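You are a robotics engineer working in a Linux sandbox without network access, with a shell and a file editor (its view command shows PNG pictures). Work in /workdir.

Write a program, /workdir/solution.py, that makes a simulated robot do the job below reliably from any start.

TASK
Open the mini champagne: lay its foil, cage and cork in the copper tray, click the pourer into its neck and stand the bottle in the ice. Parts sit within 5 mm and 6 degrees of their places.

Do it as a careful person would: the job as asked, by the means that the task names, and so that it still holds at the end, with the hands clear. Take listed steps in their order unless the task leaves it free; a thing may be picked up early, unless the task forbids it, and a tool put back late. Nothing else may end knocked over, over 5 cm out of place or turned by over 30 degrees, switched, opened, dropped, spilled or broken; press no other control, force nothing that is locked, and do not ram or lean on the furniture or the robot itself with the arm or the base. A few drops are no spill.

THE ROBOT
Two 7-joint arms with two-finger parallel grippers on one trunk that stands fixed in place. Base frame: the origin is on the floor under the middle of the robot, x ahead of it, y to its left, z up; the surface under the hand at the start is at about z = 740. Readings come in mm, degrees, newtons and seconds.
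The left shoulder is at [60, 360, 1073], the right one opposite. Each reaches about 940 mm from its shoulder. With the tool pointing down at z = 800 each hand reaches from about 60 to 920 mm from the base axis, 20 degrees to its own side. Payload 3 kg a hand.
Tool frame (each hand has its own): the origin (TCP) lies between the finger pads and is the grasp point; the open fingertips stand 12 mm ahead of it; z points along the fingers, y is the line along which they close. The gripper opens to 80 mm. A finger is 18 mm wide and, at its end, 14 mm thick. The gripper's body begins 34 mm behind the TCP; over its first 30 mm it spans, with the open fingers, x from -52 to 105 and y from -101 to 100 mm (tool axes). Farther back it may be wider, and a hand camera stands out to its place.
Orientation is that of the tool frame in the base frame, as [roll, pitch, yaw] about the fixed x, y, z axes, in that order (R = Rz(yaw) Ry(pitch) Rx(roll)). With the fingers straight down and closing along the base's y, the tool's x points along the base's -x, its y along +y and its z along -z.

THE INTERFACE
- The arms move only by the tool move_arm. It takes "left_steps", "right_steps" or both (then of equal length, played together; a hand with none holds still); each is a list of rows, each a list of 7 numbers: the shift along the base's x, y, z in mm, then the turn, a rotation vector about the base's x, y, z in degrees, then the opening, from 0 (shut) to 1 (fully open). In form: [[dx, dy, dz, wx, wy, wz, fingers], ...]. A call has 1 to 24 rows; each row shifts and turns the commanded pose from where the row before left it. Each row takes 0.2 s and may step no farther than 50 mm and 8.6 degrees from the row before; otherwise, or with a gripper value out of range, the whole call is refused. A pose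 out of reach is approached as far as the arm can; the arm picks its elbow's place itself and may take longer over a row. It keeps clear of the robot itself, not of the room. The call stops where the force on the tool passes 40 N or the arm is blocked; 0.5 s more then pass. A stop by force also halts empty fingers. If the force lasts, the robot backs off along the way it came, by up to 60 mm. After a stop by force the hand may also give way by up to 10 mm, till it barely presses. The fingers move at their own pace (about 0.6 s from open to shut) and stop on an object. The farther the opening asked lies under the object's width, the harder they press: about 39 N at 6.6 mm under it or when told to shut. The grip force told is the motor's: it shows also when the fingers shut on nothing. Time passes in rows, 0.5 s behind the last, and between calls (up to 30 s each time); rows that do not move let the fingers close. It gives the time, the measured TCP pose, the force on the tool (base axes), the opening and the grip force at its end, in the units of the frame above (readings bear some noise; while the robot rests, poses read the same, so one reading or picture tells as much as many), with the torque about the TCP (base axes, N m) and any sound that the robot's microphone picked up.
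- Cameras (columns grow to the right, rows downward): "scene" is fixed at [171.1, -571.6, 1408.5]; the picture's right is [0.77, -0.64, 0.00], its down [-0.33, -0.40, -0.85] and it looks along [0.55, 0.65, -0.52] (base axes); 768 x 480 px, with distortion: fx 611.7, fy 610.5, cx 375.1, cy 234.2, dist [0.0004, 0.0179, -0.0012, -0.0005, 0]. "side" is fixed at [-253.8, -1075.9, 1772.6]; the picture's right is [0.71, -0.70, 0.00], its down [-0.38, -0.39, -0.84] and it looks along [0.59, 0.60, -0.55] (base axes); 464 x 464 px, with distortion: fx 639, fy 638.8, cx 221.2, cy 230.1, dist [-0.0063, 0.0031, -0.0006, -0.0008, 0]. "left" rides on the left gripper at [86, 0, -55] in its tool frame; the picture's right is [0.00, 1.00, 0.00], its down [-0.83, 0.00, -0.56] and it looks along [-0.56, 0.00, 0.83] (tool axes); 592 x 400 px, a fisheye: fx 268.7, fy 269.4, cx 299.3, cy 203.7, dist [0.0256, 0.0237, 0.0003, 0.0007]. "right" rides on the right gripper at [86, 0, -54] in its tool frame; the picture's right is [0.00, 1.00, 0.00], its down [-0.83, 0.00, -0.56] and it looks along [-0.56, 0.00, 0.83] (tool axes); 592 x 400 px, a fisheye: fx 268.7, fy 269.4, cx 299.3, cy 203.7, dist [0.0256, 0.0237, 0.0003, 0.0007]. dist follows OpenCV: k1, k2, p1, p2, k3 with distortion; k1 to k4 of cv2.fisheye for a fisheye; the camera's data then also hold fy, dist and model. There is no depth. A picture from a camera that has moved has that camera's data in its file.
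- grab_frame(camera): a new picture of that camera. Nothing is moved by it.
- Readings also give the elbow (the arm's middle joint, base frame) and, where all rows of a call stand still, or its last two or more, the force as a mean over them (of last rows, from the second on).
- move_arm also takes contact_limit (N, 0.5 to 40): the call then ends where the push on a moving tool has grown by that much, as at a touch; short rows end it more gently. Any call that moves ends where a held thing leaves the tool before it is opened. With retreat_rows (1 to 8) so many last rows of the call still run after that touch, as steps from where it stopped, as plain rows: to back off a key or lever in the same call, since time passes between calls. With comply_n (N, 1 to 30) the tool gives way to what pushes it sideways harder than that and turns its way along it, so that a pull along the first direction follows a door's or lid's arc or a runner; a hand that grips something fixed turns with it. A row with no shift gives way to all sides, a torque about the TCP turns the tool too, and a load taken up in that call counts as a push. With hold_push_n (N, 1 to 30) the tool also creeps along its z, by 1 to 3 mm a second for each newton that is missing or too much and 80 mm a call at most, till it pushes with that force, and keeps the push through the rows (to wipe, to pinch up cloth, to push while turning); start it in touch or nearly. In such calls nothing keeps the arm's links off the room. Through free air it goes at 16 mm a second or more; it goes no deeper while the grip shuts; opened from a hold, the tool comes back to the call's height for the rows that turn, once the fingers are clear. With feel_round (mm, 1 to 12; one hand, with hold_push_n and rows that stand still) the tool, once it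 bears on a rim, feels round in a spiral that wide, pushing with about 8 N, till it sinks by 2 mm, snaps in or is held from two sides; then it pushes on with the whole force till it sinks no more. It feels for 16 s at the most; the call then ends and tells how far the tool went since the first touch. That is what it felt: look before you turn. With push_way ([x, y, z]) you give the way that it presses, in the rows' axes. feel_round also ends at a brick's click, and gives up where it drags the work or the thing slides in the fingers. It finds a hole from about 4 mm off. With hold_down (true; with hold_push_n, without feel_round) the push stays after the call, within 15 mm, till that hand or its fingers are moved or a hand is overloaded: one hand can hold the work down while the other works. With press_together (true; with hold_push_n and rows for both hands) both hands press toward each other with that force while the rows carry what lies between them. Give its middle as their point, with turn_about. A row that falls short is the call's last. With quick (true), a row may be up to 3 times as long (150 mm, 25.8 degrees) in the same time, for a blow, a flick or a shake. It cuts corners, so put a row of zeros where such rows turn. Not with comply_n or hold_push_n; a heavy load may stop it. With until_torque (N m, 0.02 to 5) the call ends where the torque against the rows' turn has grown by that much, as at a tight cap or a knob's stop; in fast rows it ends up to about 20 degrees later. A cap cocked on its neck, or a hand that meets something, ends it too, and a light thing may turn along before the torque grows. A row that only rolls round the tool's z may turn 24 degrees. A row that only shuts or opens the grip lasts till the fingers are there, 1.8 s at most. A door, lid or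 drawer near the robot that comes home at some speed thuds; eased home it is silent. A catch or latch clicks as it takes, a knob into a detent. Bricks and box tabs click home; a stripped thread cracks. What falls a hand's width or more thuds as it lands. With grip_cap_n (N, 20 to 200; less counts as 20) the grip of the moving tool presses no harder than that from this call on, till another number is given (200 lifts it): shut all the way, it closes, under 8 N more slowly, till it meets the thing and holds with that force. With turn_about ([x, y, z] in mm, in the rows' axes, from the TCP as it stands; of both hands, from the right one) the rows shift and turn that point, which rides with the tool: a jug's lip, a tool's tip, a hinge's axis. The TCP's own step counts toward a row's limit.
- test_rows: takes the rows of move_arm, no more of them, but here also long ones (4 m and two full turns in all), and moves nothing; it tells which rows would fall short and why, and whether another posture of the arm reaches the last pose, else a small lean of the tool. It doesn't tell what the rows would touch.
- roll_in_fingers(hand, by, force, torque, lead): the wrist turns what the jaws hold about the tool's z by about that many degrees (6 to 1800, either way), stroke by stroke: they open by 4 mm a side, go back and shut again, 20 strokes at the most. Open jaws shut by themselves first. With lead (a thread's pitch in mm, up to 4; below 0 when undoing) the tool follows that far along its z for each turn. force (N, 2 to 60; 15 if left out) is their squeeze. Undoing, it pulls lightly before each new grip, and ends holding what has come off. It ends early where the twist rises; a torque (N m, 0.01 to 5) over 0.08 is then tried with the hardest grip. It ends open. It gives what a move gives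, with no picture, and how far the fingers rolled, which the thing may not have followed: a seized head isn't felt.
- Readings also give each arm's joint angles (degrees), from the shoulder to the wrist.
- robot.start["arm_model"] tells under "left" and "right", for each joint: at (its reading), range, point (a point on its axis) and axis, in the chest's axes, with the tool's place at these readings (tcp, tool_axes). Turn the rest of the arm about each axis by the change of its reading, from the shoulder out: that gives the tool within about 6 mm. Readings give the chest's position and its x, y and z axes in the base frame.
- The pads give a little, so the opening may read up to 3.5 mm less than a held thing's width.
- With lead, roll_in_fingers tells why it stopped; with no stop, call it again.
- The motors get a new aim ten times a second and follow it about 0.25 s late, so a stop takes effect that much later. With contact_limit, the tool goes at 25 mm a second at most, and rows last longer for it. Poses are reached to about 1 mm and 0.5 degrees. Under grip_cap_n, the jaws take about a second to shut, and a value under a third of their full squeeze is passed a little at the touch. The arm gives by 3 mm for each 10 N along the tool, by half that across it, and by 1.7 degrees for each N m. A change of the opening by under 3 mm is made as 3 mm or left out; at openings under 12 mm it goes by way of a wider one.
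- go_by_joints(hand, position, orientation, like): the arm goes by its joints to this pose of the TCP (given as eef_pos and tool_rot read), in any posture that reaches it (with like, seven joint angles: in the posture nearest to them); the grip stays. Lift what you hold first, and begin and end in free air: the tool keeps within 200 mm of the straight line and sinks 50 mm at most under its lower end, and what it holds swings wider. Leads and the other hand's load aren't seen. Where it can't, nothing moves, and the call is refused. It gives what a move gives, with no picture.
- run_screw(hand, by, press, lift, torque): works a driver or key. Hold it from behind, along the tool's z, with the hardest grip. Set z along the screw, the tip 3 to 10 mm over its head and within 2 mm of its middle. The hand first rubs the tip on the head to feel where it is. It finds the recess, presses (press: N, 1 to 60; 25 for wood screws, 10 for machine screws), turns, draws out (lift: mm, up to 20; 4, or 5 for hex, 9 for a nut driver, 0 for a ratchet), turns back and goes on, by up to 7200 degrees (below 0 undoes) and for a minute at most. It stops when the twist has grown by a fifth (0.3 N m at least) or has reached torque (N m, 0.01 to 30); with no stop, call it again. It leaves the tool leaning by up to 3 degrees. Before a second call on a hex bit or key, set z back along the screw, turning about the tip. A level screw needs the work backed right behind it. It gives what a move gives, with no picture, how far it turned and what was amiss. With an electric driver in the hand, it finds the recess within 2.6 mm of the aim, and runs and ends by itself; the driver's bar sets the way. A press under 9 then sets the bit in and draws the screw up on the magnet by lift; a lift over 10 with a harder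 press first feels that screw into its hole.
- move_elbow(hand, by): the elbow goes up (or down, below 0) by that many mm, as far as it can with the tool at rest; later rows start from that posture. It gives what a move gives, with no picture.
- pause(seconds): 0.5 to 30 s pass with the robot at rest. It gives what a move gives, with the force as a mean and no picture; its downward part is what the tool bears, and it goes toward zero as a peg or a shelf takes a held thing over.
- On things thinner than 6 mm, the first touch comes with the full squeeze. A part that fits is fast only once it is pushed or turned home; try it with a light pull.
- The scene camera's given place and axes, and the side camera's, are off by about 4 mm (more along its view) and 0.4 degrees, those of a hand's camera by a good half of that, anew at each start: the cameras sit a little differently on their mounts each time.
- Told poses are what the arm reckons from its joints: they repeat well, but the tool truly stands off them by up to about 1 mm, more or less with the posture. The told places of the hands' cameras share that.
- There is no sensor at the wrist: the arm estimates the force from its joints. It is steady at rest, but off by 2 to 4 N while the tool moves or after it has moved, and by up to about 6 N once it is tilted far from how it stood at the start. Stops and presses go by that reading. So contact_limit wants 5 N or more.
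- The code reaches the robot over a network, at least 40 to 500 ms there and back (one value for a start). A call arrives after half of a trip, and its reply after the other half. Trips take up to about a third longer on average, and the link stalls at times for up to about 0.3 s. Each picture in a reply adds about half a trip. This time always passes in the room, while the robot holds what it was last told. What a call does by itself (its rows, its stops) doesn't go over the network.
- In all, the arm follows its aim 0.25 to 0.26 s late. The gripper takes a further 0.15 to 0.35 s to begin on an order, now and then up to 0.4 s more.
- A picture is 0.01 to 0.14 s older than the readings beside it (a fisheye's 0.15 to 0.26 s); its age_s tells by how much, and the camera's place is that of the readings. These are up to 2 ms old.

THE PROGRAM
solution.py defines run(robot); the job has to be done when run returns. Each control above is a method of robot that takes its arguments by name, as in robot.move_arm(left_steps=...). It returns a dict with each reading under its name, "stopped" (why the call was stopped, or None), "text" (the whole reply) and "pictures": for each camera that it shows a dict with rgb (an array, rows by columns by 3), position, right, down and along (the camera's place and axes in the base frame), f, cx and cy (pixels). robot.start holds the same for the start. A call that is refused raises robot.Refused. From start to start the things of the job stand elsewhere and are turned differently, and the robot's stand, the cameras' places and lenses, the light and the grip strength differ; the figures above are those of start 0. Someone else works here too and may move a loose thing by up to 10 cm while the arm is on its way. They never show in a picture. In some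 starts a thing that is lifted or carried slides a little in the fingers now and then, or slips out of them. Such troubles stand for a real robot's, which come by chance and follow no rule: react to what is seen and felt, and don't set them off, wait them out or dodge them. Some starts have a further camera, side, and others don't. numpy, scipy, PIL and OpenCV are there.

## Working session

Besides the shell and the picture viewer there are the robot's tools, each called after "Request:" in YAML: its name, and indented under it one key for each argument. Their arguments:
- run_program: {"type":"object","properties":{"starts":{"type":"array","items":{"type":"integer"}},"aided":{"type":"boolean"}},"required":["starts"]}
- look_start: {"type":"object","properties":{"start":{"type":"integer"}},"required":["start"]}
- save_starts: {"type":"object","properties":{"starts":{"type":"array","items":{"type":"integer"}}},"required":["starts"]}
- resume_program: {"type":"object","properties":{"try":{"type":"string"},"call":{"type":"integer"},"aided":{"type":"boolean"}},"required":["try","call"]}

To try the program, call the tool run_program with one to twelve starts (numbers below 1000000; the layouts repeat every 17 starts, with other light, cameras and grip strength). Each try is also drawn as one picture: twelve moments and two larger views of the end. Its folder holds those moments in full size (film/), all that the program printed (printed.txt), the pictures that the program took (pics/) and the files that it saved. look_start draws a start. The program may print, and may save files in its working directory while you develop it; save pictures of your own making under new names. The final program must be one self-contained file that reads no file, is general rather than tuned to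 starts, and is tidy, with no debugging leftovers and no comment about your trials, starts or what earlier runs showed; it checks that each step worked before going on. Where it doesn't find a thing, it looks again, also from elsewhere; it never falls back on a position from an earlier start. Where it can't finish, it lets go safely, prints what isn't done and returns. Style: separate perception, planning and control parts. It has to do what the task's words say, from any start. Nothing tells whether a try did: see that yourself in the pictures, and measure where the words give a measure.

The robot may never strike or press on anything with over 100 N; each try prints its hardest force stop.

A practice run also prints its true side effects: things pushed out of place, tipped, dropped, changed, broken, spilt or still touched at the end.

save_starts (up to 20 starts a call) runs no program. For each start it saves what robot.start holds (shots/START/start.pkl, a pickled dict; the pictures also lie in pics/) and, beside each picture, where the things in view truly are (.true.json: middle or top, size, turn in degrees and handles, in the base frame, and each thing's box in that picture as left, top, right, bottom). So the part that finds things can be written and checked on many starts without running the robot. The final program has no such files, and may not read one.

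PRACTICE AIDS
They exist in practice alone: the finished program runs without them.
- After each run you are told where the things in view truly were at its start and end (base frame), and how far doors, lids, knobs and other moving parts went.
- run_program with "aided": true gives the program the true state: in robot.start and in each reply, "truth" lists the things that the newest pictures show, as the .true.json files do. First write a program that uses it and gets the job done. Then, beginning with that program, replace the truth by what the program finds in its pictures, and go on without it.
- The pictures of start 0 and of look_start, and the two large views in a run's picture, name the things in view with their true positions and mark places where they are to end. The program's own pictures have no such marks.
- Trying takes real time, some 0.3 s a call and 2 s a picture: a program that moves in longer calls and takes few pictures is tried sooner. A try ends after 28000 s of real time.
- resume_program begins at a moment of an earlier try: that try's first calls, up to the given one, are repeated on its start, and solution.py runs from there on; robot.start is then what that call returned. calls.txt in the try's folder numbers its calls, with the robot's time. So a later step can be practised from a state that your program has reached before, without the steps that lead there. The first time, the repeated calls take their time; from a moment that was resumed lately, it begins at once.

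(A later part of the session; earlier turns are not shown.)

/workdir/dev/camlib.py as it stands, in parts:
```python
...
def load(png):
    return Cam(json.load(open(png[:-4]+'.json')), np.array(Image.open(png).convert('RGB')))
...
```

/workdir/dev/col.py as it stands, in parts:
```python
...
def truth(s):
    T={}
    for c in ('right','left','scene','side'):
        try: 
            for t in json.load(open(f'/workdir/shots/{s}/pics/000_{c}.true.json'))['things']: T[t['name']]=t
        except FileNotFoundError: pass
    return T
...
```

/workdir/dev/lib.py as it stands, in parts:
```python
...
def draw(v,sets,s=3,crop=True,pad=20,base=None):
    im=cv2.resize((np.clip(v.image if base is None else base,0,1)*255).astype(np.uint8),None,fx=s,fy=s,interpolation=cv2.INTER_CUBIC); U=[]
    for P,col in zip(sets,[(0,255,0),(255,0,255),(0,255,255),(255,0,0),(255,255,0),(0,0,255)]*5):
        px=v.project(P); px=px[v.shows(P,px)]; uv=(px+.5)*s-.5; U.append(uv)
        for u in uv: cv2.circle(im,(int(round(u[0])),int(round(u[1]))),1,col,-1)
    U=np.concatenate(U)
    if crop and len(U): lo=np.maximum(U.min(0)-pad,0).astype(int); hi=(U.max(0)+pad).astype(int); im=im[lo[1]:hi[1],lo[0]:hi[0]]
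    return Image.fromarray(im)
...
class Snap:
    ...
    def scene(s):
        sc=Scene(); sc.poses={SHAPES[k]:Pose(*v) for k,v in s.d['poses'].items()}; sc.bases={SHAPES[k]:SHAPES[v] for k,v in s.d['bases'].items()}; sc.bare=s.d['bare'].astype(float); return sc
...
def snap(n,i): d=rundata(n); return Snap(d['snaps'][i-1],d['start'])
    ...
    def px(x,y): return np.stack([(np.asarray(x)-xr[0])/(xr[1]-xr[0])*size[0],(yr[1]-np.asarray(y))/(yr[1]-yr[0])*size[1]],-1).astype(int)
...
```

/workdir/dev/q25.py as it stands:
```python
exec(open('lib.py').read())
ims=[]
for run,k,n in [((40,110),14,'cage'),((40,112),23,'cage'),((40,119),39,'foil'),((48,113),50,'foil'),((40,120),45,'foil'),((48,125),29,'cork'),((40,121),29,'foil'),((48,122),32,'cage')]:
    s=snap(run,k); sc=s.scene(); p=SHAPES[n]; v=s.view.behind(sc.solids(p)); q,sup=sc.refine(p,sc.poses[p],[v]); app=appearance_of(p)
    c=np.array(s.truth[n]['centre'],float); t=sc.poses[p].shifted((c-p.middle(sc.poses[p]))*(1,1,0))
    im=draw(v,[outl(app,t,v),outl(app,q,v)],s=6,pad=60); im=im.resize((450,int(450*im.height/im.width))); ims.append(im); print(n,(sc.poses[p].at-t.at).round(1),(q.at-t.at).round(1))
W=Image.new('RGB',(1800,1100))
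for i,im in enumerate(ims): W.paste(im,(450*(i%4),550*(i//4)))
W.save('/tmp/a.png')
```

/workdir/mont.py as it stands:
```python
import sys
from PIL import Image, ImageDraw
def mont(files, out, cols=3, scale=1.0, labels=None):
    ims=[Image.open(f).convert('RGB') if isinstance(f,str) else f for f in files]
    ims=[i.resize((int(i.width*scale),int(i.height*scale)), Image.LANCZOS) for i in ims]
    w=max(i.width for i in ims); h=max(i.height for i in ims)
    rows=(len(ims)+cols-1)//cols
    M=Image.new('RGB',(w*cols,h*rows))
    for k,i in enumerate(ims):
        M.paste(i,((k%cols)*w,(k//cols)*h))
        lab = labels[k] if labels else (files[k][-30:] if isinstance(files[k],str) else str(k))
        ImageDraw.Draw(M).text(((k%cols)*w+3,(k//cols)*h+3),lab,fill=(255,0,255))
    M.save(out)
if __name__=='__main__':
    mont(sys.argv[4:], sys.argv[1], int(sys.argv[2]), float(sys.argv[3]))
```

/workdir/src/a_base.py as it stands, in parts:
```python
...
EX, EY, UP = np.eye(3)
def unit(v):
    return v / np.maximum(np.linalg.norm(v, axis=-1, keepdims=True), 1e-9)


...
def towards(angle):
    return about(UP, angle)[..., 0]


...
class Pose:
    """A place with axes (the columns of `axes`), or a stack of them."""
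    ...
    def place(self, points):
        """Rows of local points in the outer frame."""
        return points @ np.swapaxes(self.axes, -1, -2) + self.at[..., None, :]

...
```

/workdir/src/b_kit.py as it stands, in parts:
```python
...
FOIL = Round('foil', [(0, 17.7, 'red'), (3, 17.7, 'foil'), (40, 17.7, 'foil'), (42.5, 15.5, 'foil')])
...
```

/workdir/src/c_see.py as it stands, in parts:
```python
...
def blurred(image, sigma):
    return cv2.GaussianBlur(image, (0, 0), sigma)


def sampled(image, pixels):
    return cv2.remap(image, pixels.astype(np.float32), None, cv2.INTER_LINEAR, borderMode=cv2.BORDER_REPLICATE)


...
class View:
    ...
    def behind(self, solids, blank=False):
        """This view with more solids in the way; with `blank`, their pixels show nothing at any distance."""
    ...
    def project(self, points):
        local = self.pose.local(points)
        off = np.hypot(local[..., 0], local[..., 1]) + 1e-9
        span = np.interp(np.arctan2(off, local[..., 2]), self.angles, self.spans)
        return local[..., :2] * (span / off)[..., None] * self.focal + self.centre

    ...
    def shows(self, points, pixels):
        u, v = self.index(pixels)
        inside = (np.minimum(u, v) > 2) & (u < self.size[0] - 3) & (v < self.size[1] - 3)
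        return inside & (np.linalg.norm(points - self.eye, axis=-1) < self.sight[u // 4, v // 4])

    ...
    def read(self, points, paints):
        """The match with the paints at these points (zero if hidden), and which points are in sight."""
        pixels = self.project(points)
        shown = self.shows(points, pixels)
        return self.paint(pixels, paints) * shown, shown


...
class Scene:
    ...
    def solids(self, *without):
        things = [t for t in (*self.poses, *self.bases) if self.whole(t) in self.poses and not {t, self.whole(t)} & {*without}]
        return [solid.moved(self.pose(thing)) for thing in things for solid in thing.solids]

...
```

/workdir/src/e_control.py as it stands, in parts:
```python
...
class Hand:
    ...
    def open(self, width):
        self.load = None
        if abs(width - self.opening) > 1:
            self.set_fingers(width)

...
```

```bash
cd /workdir && cat src/e_control.py; cat dev/tail.py; cat lg.sh; cat dev/score.py; cat dev/ed.py
```

```text
# ======================================================================================
# Control
# ======================================================================================

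MOST_ROWS = 24
STILL = np.zeros(6)
TOUCH = 7.0     # the force that tells of a touch, safely above the noise of a moving arm


class Setback(Exception):
    """A step has not had its effect, but may be tried again."""


def shift_row(shift):
    return np.append(shift, np.zeros(3))


def roll_pitch_yaw(axes):
    yaw = bearing(axes[:, 0])
    rest = about(UP, -yaw) @ axes
    return np.degrees([np.arctan2(-rest[1, 2], rest[1, 1]), np.arctan2(-rest[2, 0], rest[0, 0])]).tolist() + [float(yaw)]


class Rig:
    """The link to the robot, with its latest readings and the sounds that it has picked up."""

    def __init__(self, robot):
        self.robot, self.reading, self.sounds = robot, robot.start, ''

    def call(self, control, **arguments):
        """Runs a control and returns why it was stopped, if it was."""
        try:
            self.reading = getattr(self.robot, control)(**arguments)
        except self.robot.Refused as refusal:
            raise Setback(f'{control} was refused: {refusal}') from refusal
        self.sounds += ' '.join(line for line in self.reading['text'].splitlines() if line.startswith('heard'))
        return self.reading['stopped']

    def picture(self, camera):
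        self.call('pause', seconds=0.5)     # pictures are older than the poses told with them
        return self.robot.grab_frame(camera=camera)['pictures'][camera]


class Hand:
    """Drives one arm with its gripper and camera."""

    def __init__(self, rig, side):
        self.rig, self.side = rig, side
        self.arm = Arm(rig.robot.start, side)
        self.opening = self.width   # as asked of the fingers
        self.load = None
        self.mount_error = Pose()

    def read(self, name):
        return np.array(self.rig.reading[f'{self.side}_{name}'], float)

    @property
    def tool(self):
        return Pose(self.read('eef_pos'), Rotation.from_euler('xyz', self.read('tool_rot'), degrees=True).as_matrix())

    @property
    def joints(self):
        return self.read('joint angles')

    @property
    def width(self):
        return float(self.read('width'))

    @property
    def holding(self):
        return self.read('grip_force') > 1 and self.width > 8

    def solids(self):
        return self.arm.solids(self.joints, self.width)

    def calibrate(self):
        self.open(FULL_OPENING)
        picture = self.rig.picture(self.side)
        self.mount_error = calibrate_camera(picture, self.tool)

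    def look(self):
        picture = self.rig.picture(self.side)
        return View(picture, self.mount_error, hand_solids(self.tool, self.width))

    def play(self, steps, **options):
        rows = [[*map(float, step), min(self.opening / FULL_OPENING, 1.0)] for step in steps]
        return self.rig.call('move_arm', **{f'{self.side}_steps': rows}, **options)

    def set_fingers(self, opening, **options):
        """Asks for an opening, and waits till the fingers are there or have come to rest on something."""
        self.opening, before = opening, np.inf
        for _ in range(4):
            self.play([STILL], **options)
            if min(abs(self.width - opening), abs(self.width - before)) < 0.7:
                break
            before = self.width

    def grip_lightly(self, width):
        """Closes a little further each time, till the fingers just hold. They make no small steps, so each try starts from wider."""
        for opening in np.arange(width - 1, width - 5, -0.6):
            self.set_fingers(opening + 8)
            self.set_fingers(opening)
            if self.read('grip_force') > 3:
                break

    def open(self, width):
        self.load = None
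        if abs(width - self.opening) > 1:
            self.set_fingers(width)

    def follow(self, path, **options):
        """Runs along a path, and returns why it was stopped, if it was."""
        while path:
            path = sweep(self.tool, path[0]) + path[1:]
            poses, path = join([self.tool] + path[:MOST_ROWS]), path[MOST_ROWS:]
            if len(poses) > 1 and (stopped := self.play(np.hstack(poses[:-1].step_to(poses[1:])), **options)):
                return stopped
            if not self.tool.near(poses[-1], 12, 4):
                return 'the pose is out of reach'

    def move(self, path):
        if stopped := self.follow(path):
            self.arm.shunned.append(self.joints)
            raise Setback(f'the {self.side} arm was stopped: {stopped}')

    def move_to(self, goal, step=ROW_SHIFT):
        self.move(sweep(self.tool, goal, shift=step))

    def settle(self, goal):
        """Moves to a pose in free air as closely as the arm can."""
        for _ in range(2):
            if not self.tool.near(goal, 1, 0.7):
                self.move_to(goal, 15)

    def feel_to(self, goal, step=5.0, force=TOUCH):
        """Moves slowly towards a pose, and tells whether a touch ended the move."""
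        return bool(self.follow(sweep(self.tool, goal, shift=step), contact_limit=force))

    def swing(self, posture):
        tool = self.arm.forward(posture)[0]
        self.arm.shunned.append(posture)    # unless the arm gets there
        if stopped := self.rig.call('go_by_joints', hand=self.side, position=tool.at.tolist(),
                                    orientation=roll_pitch_yaw(tool.axes), like=posture.tolist()):
            raise Setback(f'the {self.side} arm was stopped: {stopped}')
        self.arm.shunned.pop()

    def back_off(self, distance):
        self.move_to(backed(self.tool, distance), 12)

    def loosen(self):
        """Pulls straight up in short steps, and tells whether what the fingers hold came off its seat."""
        self.rig.sounds = ''
        for step in range(8):
            if self.play([shift_row(1.5 * UP)] * 2) or not self.holding:
                break
            if 'pop' in self.rig.sounds or (step > 1 and self.read('force')[2] > -TOUCH):
                return True
        return False

    def lift(self, goal):
        """Pulls straight up to a pose, slowly at first, and tells whether the load came along."""
        slow = self.tool.shifted(UP * min(goal.at[2] - self.tool.at[2], 30))
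        stopped = self.follow(sweep(self.tool, slow, shift=3) + sweep(slow, goal, shift=10))
        return not stopped and self.holding and self.read('force')[2] > -15

    def lower(self, release):
        """Lowers the load till it bears on something, and tells how far above the release that is."""
        if self.tool.at[2] < release.at[2] + SLIDE + 3 or not self.feel_to(release.shifted((SLIDE + 2) * UP)):
            before = np.inf
            while self.tool.at[2] < before - 1.5:    # an early touch counts once it repeats
                before = self.tool.at[2]
                if not self.feel_to(release.shifted(-1.2 * UP), 1.2, 5) or self.tool.at[2] < release.at[2] + 3:
                    break
        return self.tool.at[2] - release.at[2]

    def set_down(self, release):
        if (early := self.lower(release)) > SLIDE:
            raise Setback(f'the {self.load.shape.name} met something on its way down')
        return early

    def press_home(self):
        """Pushes down, harder each time, and tells whether a click was heard."""
        self.rig.sounds = ''
        for force in (14, 21, 26, 30):
            self.play([STILL] * 10, hold_push_n=force, push_way=[0, 0, -1])
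            if 'snap' in self.rig.sounds:
                break
        self.ease()
        return 'snap' in self.rig.sounds

    def feel_round(self):
        """Feels for a hole under the load, which bears on its rim, and tells whether the load sank in."""
        height = self.tool.at[2]
        self.play([STILL] * 10, hold_push_n=8, push_way=[0, 0, -1], feel_round=6)
        self.ease()
        return self.tool.at[2] < height - 6

    def ease(self):
        """Raises the arm's aim until the tool no longer presses down."""
        for _ in range(8):
            push = self.read('force')[2]
            if push < 3:
                break
            self.play([shift_row(UP * min(0.4 * push, 4)), STILL, STILL])


# ---- dev tail (not part of the final program)
import time as _t, pickle as _pk, traceback as _tb
np.set_printoptions(precision=1, suppress=True, linewidth=200)
_NAMES = {'chiller tray': 'tray', 'mini champagne bottle': 'bottle', 'gold foil': 'foil', 'wire cage': 'cage', 'small cork': 'cork', 'copper pourer': 'pourer', 'bottle leaflet': 'leaflet'}
_S = dict(n=0, pics=0, truth={}, job=None, t0=_t.process_time(), log=open('log.txt', 'w'), snaps=[])
def _log(*a):
    print(*a, file=_S['log'], flush=True)
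def _desc(t):
    h = bearing(t.axes[:, 1]) - 90
    return f"{t.at} h{wrap(h):.0f} t{np.degrees(np.arctan2(t.z @ towards(h), -t.z[2])):.0f} l{np.degrees(np.arcsin(t.axes[2, 1])):.0f}"
def _truth(r):
    for t in r.get('truth') or []:
        _S['truth'][_NAMES.get(t['name'], t['name'])] = t
_S['last'] = {}
def _watch(r):
    job = _S['job']
    for t in r.get('truth') or []:
        if t['name'] not in _NAMES: continue
        n = _NAMES[t['name']]; c = np.array(t['centre'], float)
        if n in ('foil', 'cage', 'cork') and any(p.name == n for p in job.scene.bases): continue
        hands = [h for h in (job.left, job.right) if h.load and h.load.shape.name == n and h.holding]
        if not hands and n == 'pourer' and job.right.load and job.right.load.shape.name == 'bottle': hands = [job.right]
        if hands: key = (hands[0].side, id(hands[0].load)); v = hands[0].tool.local(c)
        else: key = None; v = c
        old = _S['last'].get(n)
        if old and old[0] == key and np.linalg.norm(v - old[1]) < 2: continue
        if old and old[0] == key: _log(f"    !! {n} {'SLID in ' + key[0] if key else 'MOVED'} by {v - old[1]} now {c} yaw {t.get('yaw')} tilt {t.get('tilt')}")
        _S['last'][n] = key, v
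_call = Rig.call
def _c(self, control, **a):
    _S['n'] += 1
    try: r = _call(self, control, **a)
    except Setback as e: _log('  REFUSED', control, e); raise
    _watch(self.reading)
    if control != 'pause':
        side = a.get('hand') or ('left' if 'left_steps' in a else 'right'); R = self.reading; h = getattr(_S['job'], side)
        opts = {k: v for k, v in a.items() if k not in ('left_steps', 'right_steps', 'hand', 'position', 'orientation', 'like', 'push_way')}
        _log(f"  #{_S['n']} {R['time']:.0f}s {side[0]} {'J' if 'hand' in a else len(a[side + '_steps'])} {opts or ''} {_desc(h.tool)} F{h.read('force')} w{h.width}/{h.read('grip_force'):.0f} q{h.joints.round().astype(int)}",
             f"dq{np.abs(h.joints - a['like']).max():.0f}" if 'like' in a else '', r or '', *[l for l in R['text'].splitlines() if l.startswith('heard')])
    return r
Rig.call = _c
def _p(self, camera):
    self.call('pause', seconds=0.5); _S['n'] += 1; _S['pics'] += 1
    r = self.robot.grab_frame(camera=camera); _S['truth'] = {}; _truth(r); job = _S['job']; h = getattr(job, camera); sc = job.scene
    _log(f"  #{_S['n']} picture {_S['pics']} {camera}")
    def P(p): return (np.array(p.at), np.array(p.axes))
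    _S['snaps'].append(dict(n=_S['n'], side=camera, reading={k: v for k, v in self.reading.items() if k != 'pictures'}, mount=P(h.mount_error), truth=dict(_S['truth']),
        poses={k.name: P(v) for k, v in sc.poses.items()}, bases={k.name: v.name for k, v in sc.bases.items()}, bare=sc.bare.astype(np.int8),
        load=h.load and (h.load.shape.name, P(h.load.held)), picture={k: v for k, v in r['pictures'][camera].items()}))
    return r['pictures'][camera]
Rig.picture = _p
def _err(thing, pose):
    t = _S['truth'].get('pourer' if thing is STAND else thing.name)
    if not t or thing is LEAFLET: return ''
    mid = pose.at if thing in (TRAY, STAND) else pose.at + pose.z * {'bottle': 190}.get(thing.name, getattr(thing, 'length', 0)) / 2
    return f"ERR {mid - t['centre']} yaw {wrap(pose.yaw - t['yaw']):.1f} tilt {angle_between(pose.z, UP):.1f}/{t.get('tilt')}"
def _wrap(cls, name, show):
    f = getattr(cls, name)
    def g(self, *a, **k):
        t = _t.process_time()
        try: r = f(self, *a, **k)
        except (NoWay, Setback) as e: _log(f'    {name} raised {e!r} ({_t.process_time() - t:.1f}s)'); raise
        _log(f'    {name}', show(self, r, *a), f'({_t.process_time() - t:.1f}s)'); return r
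    setattr(cls, name, g)
def _seen(s, r, thing, *a): return f"{thing.name} {r} " + (f"{s.poses[thing].at} y{s.poses[thing].yaw:.1f} z{s.poses[thing].z} {_err(thing, s.poses[thing])}" if r else '')
_wrap(Scene, 'confirm', _seen); _wrap(Scene, 'find', _seen)
_wrap(Scene, 'label_is_clear', lambda s, r: r)
_wrap(Hand, 'lower', lambda s, r, *a: f'{r:.1f}')
_wrap(Scene, 'misplacement', lambda s, r, thing: f'{thing.name} {r:.1f}')
_wrap(Job, 'approach', lambda s, r, hand, thing, plan: f"{thing.name} cost {r.cost:.1f} pick {_desc(r.pick)} anchor {r.goal and r.goal.anchor and r.goal.anchor.name}")
_wrap(Job, 'carry', lambda s, r, *a: _desc(r))
_wrap(Planner, 'journey', lambda s, r, *a: [len(l) if isinstance(l, list) else 'J' for l in r])
_wrap(Planner, 'delivery', lambda s, r, *a: len(r[1]))
_init = Job.__init__
def _i(self, robot): _S['job'] = self; _init(self, robot); _truth(robot.start)
Job.__init__ = _i
_run = run
def run(robot):
    try: _run(robot)
    except Exception: _log(_tb.format_exc()); print(_tb.format_exc()[-900:])
    _pk.dump(dict(snaps=_S['snaps'], start={k: v for k, v in robot.start.items() if k != 'pictures'}), open('snaps.pkl', 'wb'))
    print(f"calls {_S['n']} pictures {_S['pics']} cpu {_t.process_time() - _S['t0']:.0f}s time {_S['job'].rig.reading['time']:.0f}s")
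import resource as _rs
_run2 = run
def run(robot):
    _run2(robot); print('rss', _rs.getrusage(_rs.RUSAGE_SELF).ru_maxrss // 1024)
_ct = cage_twist
def cage_twist(pose, view):
    r = _ct(pose, view); t = _S['truth'].get('cage'); _log(f"    twist {r} " + (f"err {wrap(pose.yaw + r - t['yaw']):.1f}" if t else '')); return r
_run3 = run
def run(robot):
    _run3(robot)
    if not robot.start.get('truth'): return
    T = {}
    for s in _S['snaps']: T.update(s['truth'])
    for t in robot.grab_frame(camera='scene').get('truth') or []: T[_NAMES.get(t['name'], t['name'])] = t
    tray = Pose(T['tray']['centre'], about(UP, T['tray']['yaw']))
    out = [f"{p.name} {level_distance(tray.local(np.array(T[p.name]['centre'], float)), IN_TRAY[p].at):.1f}/z{T[p.name]['centre'][2]:.0f}/t{T[p.name].get('tilt')}" for p in (*PARTS, BOTTLE) if p.name in T]
    line = 'SCORE ' + ' '.join(out) + ' yaws ' + ' '.join(f"{wrap(T[n]['yaw'] - T['tray']['yaw']):.0f}" for n in ('cage', 'bottle') if n in T) + f" pourer z{T['pourer']['centre'][2]:.0f}"
    print(line); _log(line)
#!/bin/bash
# lg.sh RUN [from_line] : condensed log without plain moves
f=$(ls -d /workdir/runs/$1* | head -1)/log.txt
tail -n +${2:-1} $f | grep -v "picture\|journey \[\|delivery [0-9]" | grep -v "^  #.*\] *$" | grep -v "^  #.*dq[0-9] *$" | sed 's/ z\[[^]]*\]//; s/array//g; s/; the commanded pose.*one//; s/ q\[[^]]*\]//; s/(.\..s)$//; s/the force on the tool changed by as much as was asked/touch/; s/  */ /g' | cut -c1-170
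# score.py < lines "name tx ty tyaw | bx by byaw | foil x y | cage x y yaw | cork x y"
import sys,numpy as np
for l in sys.stdin:
    n,*v=l.replace('|',' ').split()
    if not v: continue
    v=list(map(float,v)); t=np.array(v[:2]); a=np.radians(v[2]); R=np.array([[np.cos(a),-np.sin(a)],[np.sin(a),np.cos(a)]])
    e=lambda p,q:R.T@(np.array(p)-t)-q; w=lambda y:(y-v[2]+180)%360-180
    E=[e(v[3:5],(-55,0)),e(v[6:8],(40,35)),e(v[8:10],(95,25)),e(v[11:13],(65,-35))]
    print(n,' '.join(f"{k} {np.hypot(*x):.1f} ({x[0]:.1f},{x[1]:.1f})" for k,x in zip(('bottle','foil','cage','cork'),E)),f'yaws {w(v[5]):.0f} {w(v[10]):.0f}')
def sub(f,a,b,n=1):
    s=open(f).read(); assert s.count(a)>=1,(f,a); open(f,'w').write(s.replace(a,b) if n==0 else s.replace(a,b,n))
def cut(f,a,b,new):
    s=open(f).read(); i=s.index(a); j=s.index(b,i) if b else len(s); open(f,'w').write(s[:i]+new+s[j:])
A,K,S,P,C,J=['/workdir/src/'+n+'.py' for n in ('a_base','b_kit','c_see','d_plan','e_control','f_job')]
```

```bash
cd /workdir/dev && export OMP_NUM_THREADS=1 OPENBLAS_NUM_THREADS=1 && time python q24.py | tail -45; python q25.py
```

```text
(40, 110) 14 foil 184.3 63.4 7.3 [-7.8 -1.4 -0.2] [-0.5 -1.3 -1.5] 0.6 0.9 0.8
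(40, 110) 21 foil 202.3 64.9 5.5 [-6.2 -1.6 -0.6] [-0.8 -0.4 -1. ] 0.6 0.9 0.7
(40, 112) 23 foil 209.1 64.8 4.4 [-6.  -0.6 -0.6] [-1.5 -0.5 -0.8] 0.6 0.9 0.7
(40, 112) 24 foil 212.2 64.9 5.0 [-6.5 -0.8 -0.7] [-1.6 -0.6 -1. ] 0.6 0.9 0.7
(40, 112) 26 foil 209.9 64.7 4.8 [-6.3 -0.8 -0.5] [-1.6 -0.7 -0.8] 0.6 0.9 0.7
(40, 112) 33 foil 286.1 47.5 3.1 [-4.5  1.2 -0. ] [-1.5  0.3 -1.4] 0.6 0.9 0.9
(40, 113) 22 foil 206.8 65.3 3.9 [-5.1 -0.6 -0.2] [-1.3  0.3 -0.1] 0.6 0.9 0.7
(40, 114) 23 foil 173.5 40.2 4.0 [-0.4 -0.7 -0.2] [-1.6 -4.5  1. ] 0.4 0.6 0.4
(40, 114) 23 cage 148.4 23.3 4.1 [-1.3 -0.3  0.9] [-2.5 -4.2  1. ] 0.5 0.6 0.4
(40, 116) 21 foil 166.6 40.4 3.7 [-2.8  0.5  0.3] [ 1.  -0.  -1.1] 0.5 0.9 0.4
(40, 116) 28 foil 199.7 64.8 7.2 [-7.4  0.1 -0.6] [-0.2  0.7 -1.2] 0.6 0.9 0.7
(40, 116) 31 foil 280.5 47.3 4.2 [-5.3 -1.3  0.1] [-1.2 -0.4 -1.3] 0.6 1.0 0.9
(40, 116) 39 foil 280.5 47.2 4.2 [-5.6 -0.9  0.2] [-1.4 -0.2 -1.1] 0.6 0.9 0.8
(40, 119) 11 foil 153.6 23.4 3.3 [-0.6 -2.4 -0.3] [-2.   0.6 -0.7] 0.4 0.7 0.7
(40, 119) 24 foil 204.9 65.4 3.7 [-3.4 -0.6 -0.7] [ 0.3 -0.3 -0.2] 0.6 0.9 0.7
(40, 119) 37 cork 329.2 15.8 3.1 [ 0.7 -1.3  0.1] [-1.   1.3  0.1] 0.4 0.8 0.7
(40, 119) 39 foil 190.1 73.5 7.6 [ 8.1 -1.2 -0.9] [ 0.6 -2.2 -0.4] 0.5 0.8 0.6
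(40, 119) 41 foil 191.4 73.7 6.9 [ 7.5 -1.4 -1.1] [ 0.7 -2.5 -0.5] 0.5 0.8 0.6
(40, 120) 14 foil 170.6 40.2 3.0 [-3.3 -0.5  0.8] [-0.2 -0.9 -0.7] 0.6 1.0 0.4
(40, 120) 21 foil 201.4 63.8 5.0 [-5.8 -1.2 -0.1] [-0.9 -0.5 -0.5] 0.6 0.9 0.7
(40, 121) 20 foil 202.3 63.6 5.9 [-6.6 -0.  -0.5] [-0.7  0.1 -0.9] 0.6 0.9 0.7
(40, 121) 23 foil 283.5 46.8 3.5 [-4.1 -0.4  0.1] [-0.6  0.  -0.9] 0.6 0.9 0.9
(48, 112) 24 foil 207.3 64.5 5.1 [-6.7 -0.5 -0.6] [-1.6 -0.6 -1. ] 0.6 0.9 0.7
(48, 113) 19 foil 181.0 51.9 3.4 [-4.4  0.1  0.5] [-0.9  0.3 -0.7] 0.6 0.9 0.6
(48, 118) 28 foil 190.0 47.7 4.5 [-4.8 -2.6  0.3] [-0.3 -2.5 -2. ] 0.5 0.9 0.6
(48, 118) 29 foil 254.9 61.5 5.7 [-6.3  0.7  0. ] [-0.6 -0.  -1.1] 0.6 1.0 0.5
(48, 122) 9 foil 142.7 64.4 9.7 [-10.9  -2.   -0.3] [-1.4 -0.2 -1.8] 0.5 0.9 0.8
(48, 122) 21 foil 182.0 51.5 3.7 [-4.8 -1.   0.1] [-1.2  0.1 -0.9] 0.6 0.9 0.7
(48, 122) 29 foil 239.4 59.1 5.7 [-6.4 -2.1 -0.4] [-0.9 -0.6 -1.6] 0.6 1.0 0.6
(48, 122) 31 foil 287.2 46.9 4.1 [-5.5 -1.5 -0.1] [-1.7 -0.  -1.9] 0.6 0.9 0.8
(48, 122) 36 foil 287.3 46.7 3.5 [-4.8 -0.5 -0. ] [-1.4  0.2 -1.8] 0.6 1.0 0.9
(48, 122) 44 foil 284.4 46.3 3.4 [-4.9 -0.7  0.2] [-1.5 -0.1 -1.5] 0.6 0.9 0.8
(48, 125) 16 foil 182.5 50.6 3.3 [-5.  -0.9  0.3] [-1.7 -0.8 -1.1] 0.6 0.9 0.6
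foil 0 17 part [0.4 0.7 0.1] [0.9 1.2 0.3] tray [-0.   0.6 -0.2] [1.1 1.2 0.5]
foil 20 21 part [-0.3 -0.3 -0.5] [1.3 1.2 0.5] tray [-0.6 -0.  -0.8] [0.9 1.  0.4]
foil 40 44 part [-3.  -0.7  0.1] [1.6 0.8 0.3] tray [-0.8 -0.3 -1. ] [0.7 1.  0.5]
foil 55 16 part [-4.7 -0.9 -0.5] [5.  0.7 0.3] tray [-0.7 -0.6 -0.9] [0.7 0.8 0.5]
cage 0 2 part [-1.5 -0.9  1.2] [0.3 0.2 0. ] tray [-1.6 -0.9 -0.6] [0.  0.  0.1]
cage 20 26 part [-1.2 -0.2  0.9] [1.2 0.8 0.3] tray [-1.  -0.3 -0.9] [1.  1.3 0.6]
cage 40 31 part [-0.7 -0.7  0.5] [1.2 0.7 0.2] tray [-0.8 -0.2 -1.1] [0.6 0.7 0.4]
cage 55 15 part [-0.4 -0.7  0.3] [0.8 0.7 0.2] tray [-0.8 -0.6 -0.7] [0.9 0.8 0.3]
cork 0 9 part [ 0.2 -0.9  0.1] [1.1 1.1 0.1] tray [ 0.1 -0.2 -0. ] [1.1 1.2 0.4]
cork 20 32 part [-1.4 -0.6  0.1] [0.9 0.6 0.1] tray [-0.9 -0.  -1. ] [0.7 0.6 0.3]
cork 40 15 part [-1.7 -0.3  0.1] [1.1 0.3 0.1] tray [-1.2  0.2 -1. ] [0.8 0.4 0.5]
cork 55 4 part [-1.4 -0.5  0.1] [0.6 0.5 0.2] tray [-0.6 -1.2 -0.6] [0.2 1.5 0.3]
cage [0.5 0.2 0. ] [ 0.7 -1.3  0.3]
cage [0.7 0.2 0. ] [-0.4 -0.7 -0.2]
foil [-2.5  0.1  0. ] [ 1.8  7.9 -1.2]
foil [ 0.6 -0.5  0. ] [ 1.4 -0.7 -0. ]
foil [-0.4 -0.3  0. ] [-0.1  0.3  0.1]
cork [1.2 0.3 0. ] [ 0.1 -0.1 -0. ]
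foil [-0.5 -0.5  0. ] [-2.8 -1.6 -0.3]
cage [-2. -0.  0.] [1.6 0.4 0.3]
real	0m40.709s
user	0m39.204s
sys	0m0.879s
```

View /tmp/a.png

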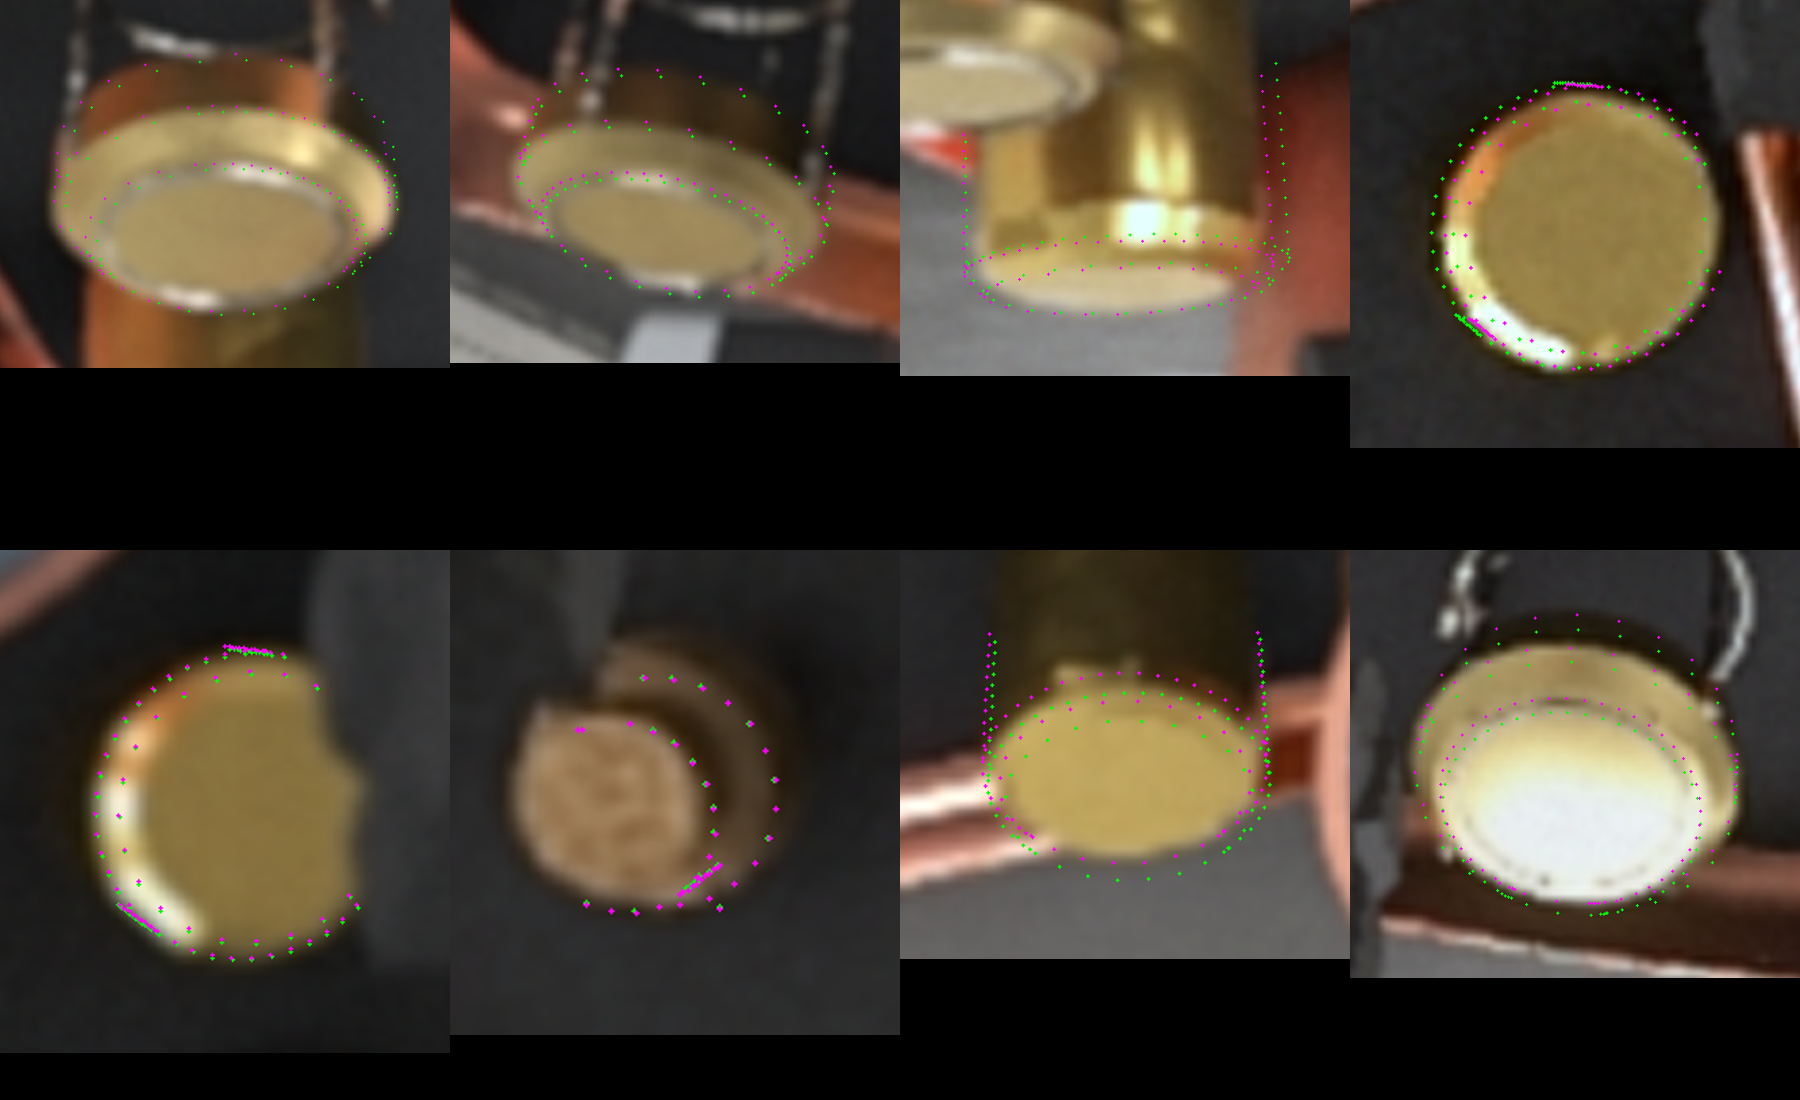

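```bash
cd /workdir/dev && export OMP_NUM_THREADS=1 OPENBLAS_NUM_THREADS=1 && cat > q26.py <<'E'
exec(open('lib.py').read())
rows=pickle.load(open('/tmp/rows.pkl','rb'))
R=[r for r in rows if r['p']=='foil' and r['slant']>45 and r['d']<215]
print(len(R))
ims=[]
for r in R[::max(1,len(R)//12)][:12]:
    s=snap(r['run'],r['k']); sc=s.scene(); v=s.view
    c=np.array(s.truth['foil']['centre'],float); w=unit((c-v.eye)*(1,1,0)); F=np.stack([w,np.cross(UP,w),UP],1)
    t=Pose(c*(1,1,0)+744*UP+F@r['te']*(1,1,1))
    ring=towards(np.arange(0,360,10.))
    sets=[t.place(ring*rad+h*UP) for h,rad in ((0,17.7),(35,17.7),(42,14.5))]
    im=draw(v,sets,s=6,pad=30); ims.append(im.resize((450,int(450*im.height/im.width))))
W=Image.new('RGB',(1800,1650))
for i,im in enumerate(ims): W.paste(im,(450*(i%4),550*(i//4)))
W.save('/tmp/a.png')
E
python q26.py
```

```text
21
```

View /tmp/a.png

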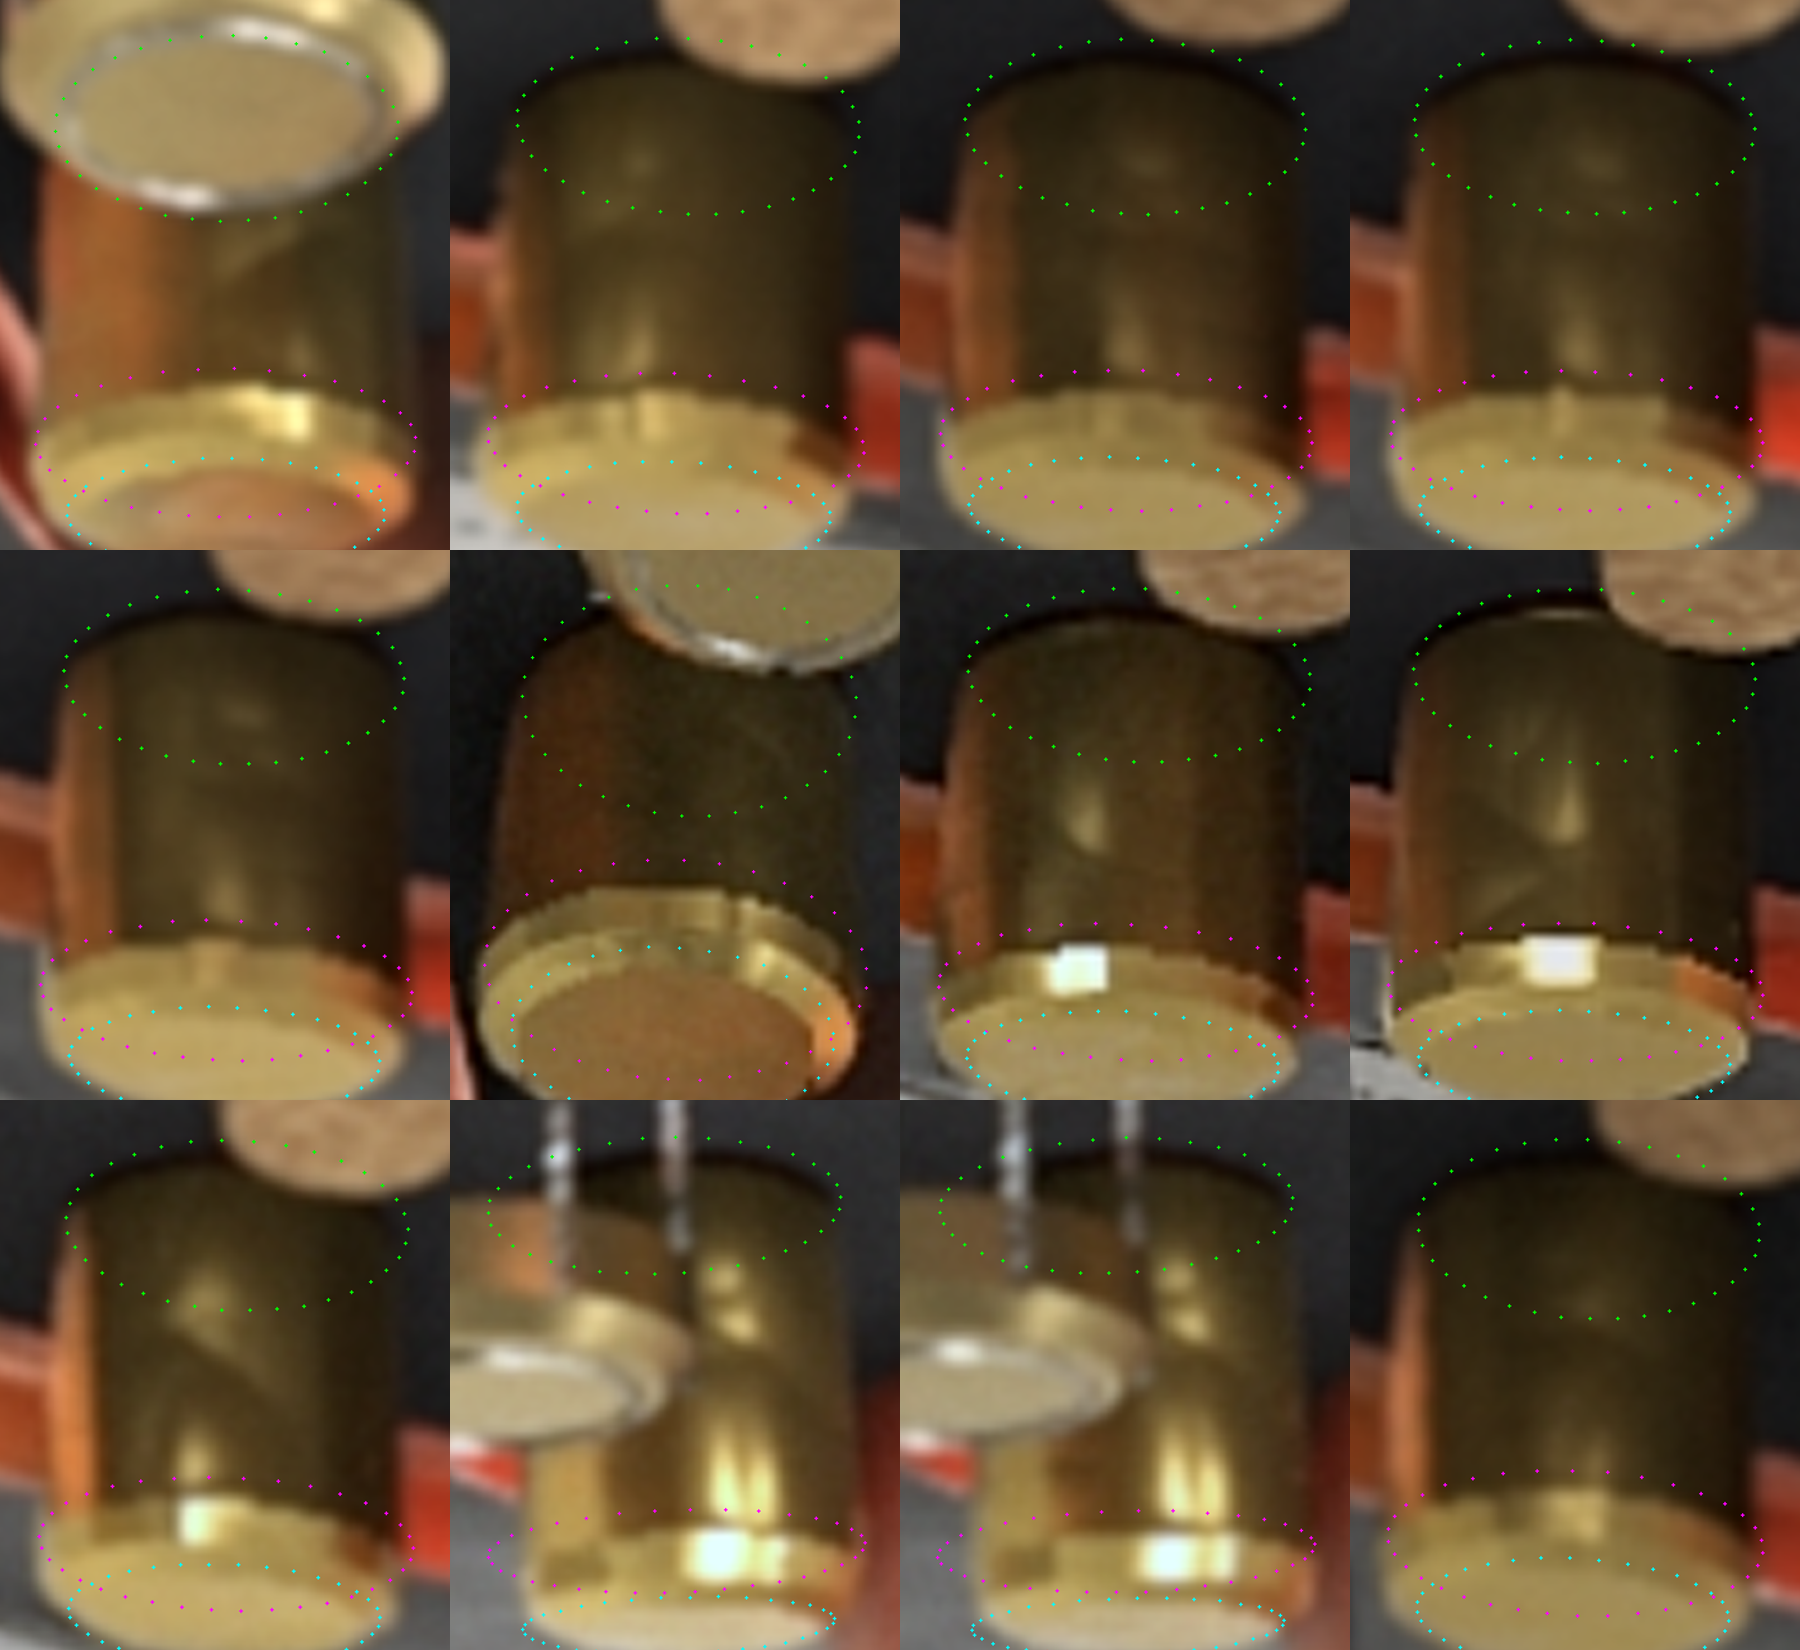

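```bash
cd /workdir/dev && export OMP_NUM_THREADS=1 OPENBLAS_NUM_THREADS=1 && cat > q27.py <<'E'
exec(open('lib.py').read())
rows=pickle.load(open('/tmp/rows.pkl','rb'))
R=[r for r in rows if r['p']=='foil' and r['d']<260]
H=np.arange(-4,47,.25); Rr=np.arange(10,21,.25); acc=np.zeros((len(H),len(Rr)))
ring=towards(np.arange(0,360,5.))
for r in R:
    s=snap(r['run'],r['k']); sc=s.scene(); v=s.view.behind(sc.solids(FOIL))
    c=np.array(s.truth['foil']['centre'],float); w=unit((c-v.eye)*(1,1,0)); F=np.stack([w,np.cross(UP,w),UP],1)
    t=Pose(c*(1,1,0)+744*UP+F@r['te']*(1,1,0)*.7)
    g=np.log(blurred(v.image,.6).mean(2)+.05); gy,gx=np.gradient(g); G=np.dstack([gx,gy]).astype(np.float32)
    for i,h in enumerate(H):
        P=t.place((ring[None]*Rr[:,None,None]+h*UP).reshape(-1,3)); px=v.project(P); a=unit(v.project(P+.2*np.cross(UP,np.tile(ring,(len(Rr),1))))-px)
        val=np.abs(np.sum(sampled(G,px[None])[0]*a[:,::-1]*(1,-1),1))*v.shows(P,px)
        acc[i]+=np.tanh(val/.1).reshape(len(Rr),-1).mean(1)
im=(255*(acc-acc.min())/np.ptp(acc)).astype(np.uint8)[::-1]
im=cv2.cvtColor(cv2.resize(im,None,fx=5,fy=5,interpolation=cv2.INTER_NEAREST),cv2.COLOR_GRAY2RGB)
for h in range(0,47,2): cv2.putText(im,str(h),(0,int((H[-1]-h)*20)+6),0,.35,(255,0,0))
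for q in range(12,21,2): cv2.putText(im,str(q),(int((q-10)*20)-4,12),0,.35,(0,255,0))
Image.fromarray(im).save('/tmp/a.png'); print(len(R))
E
python q27.py
```

```text
56
```

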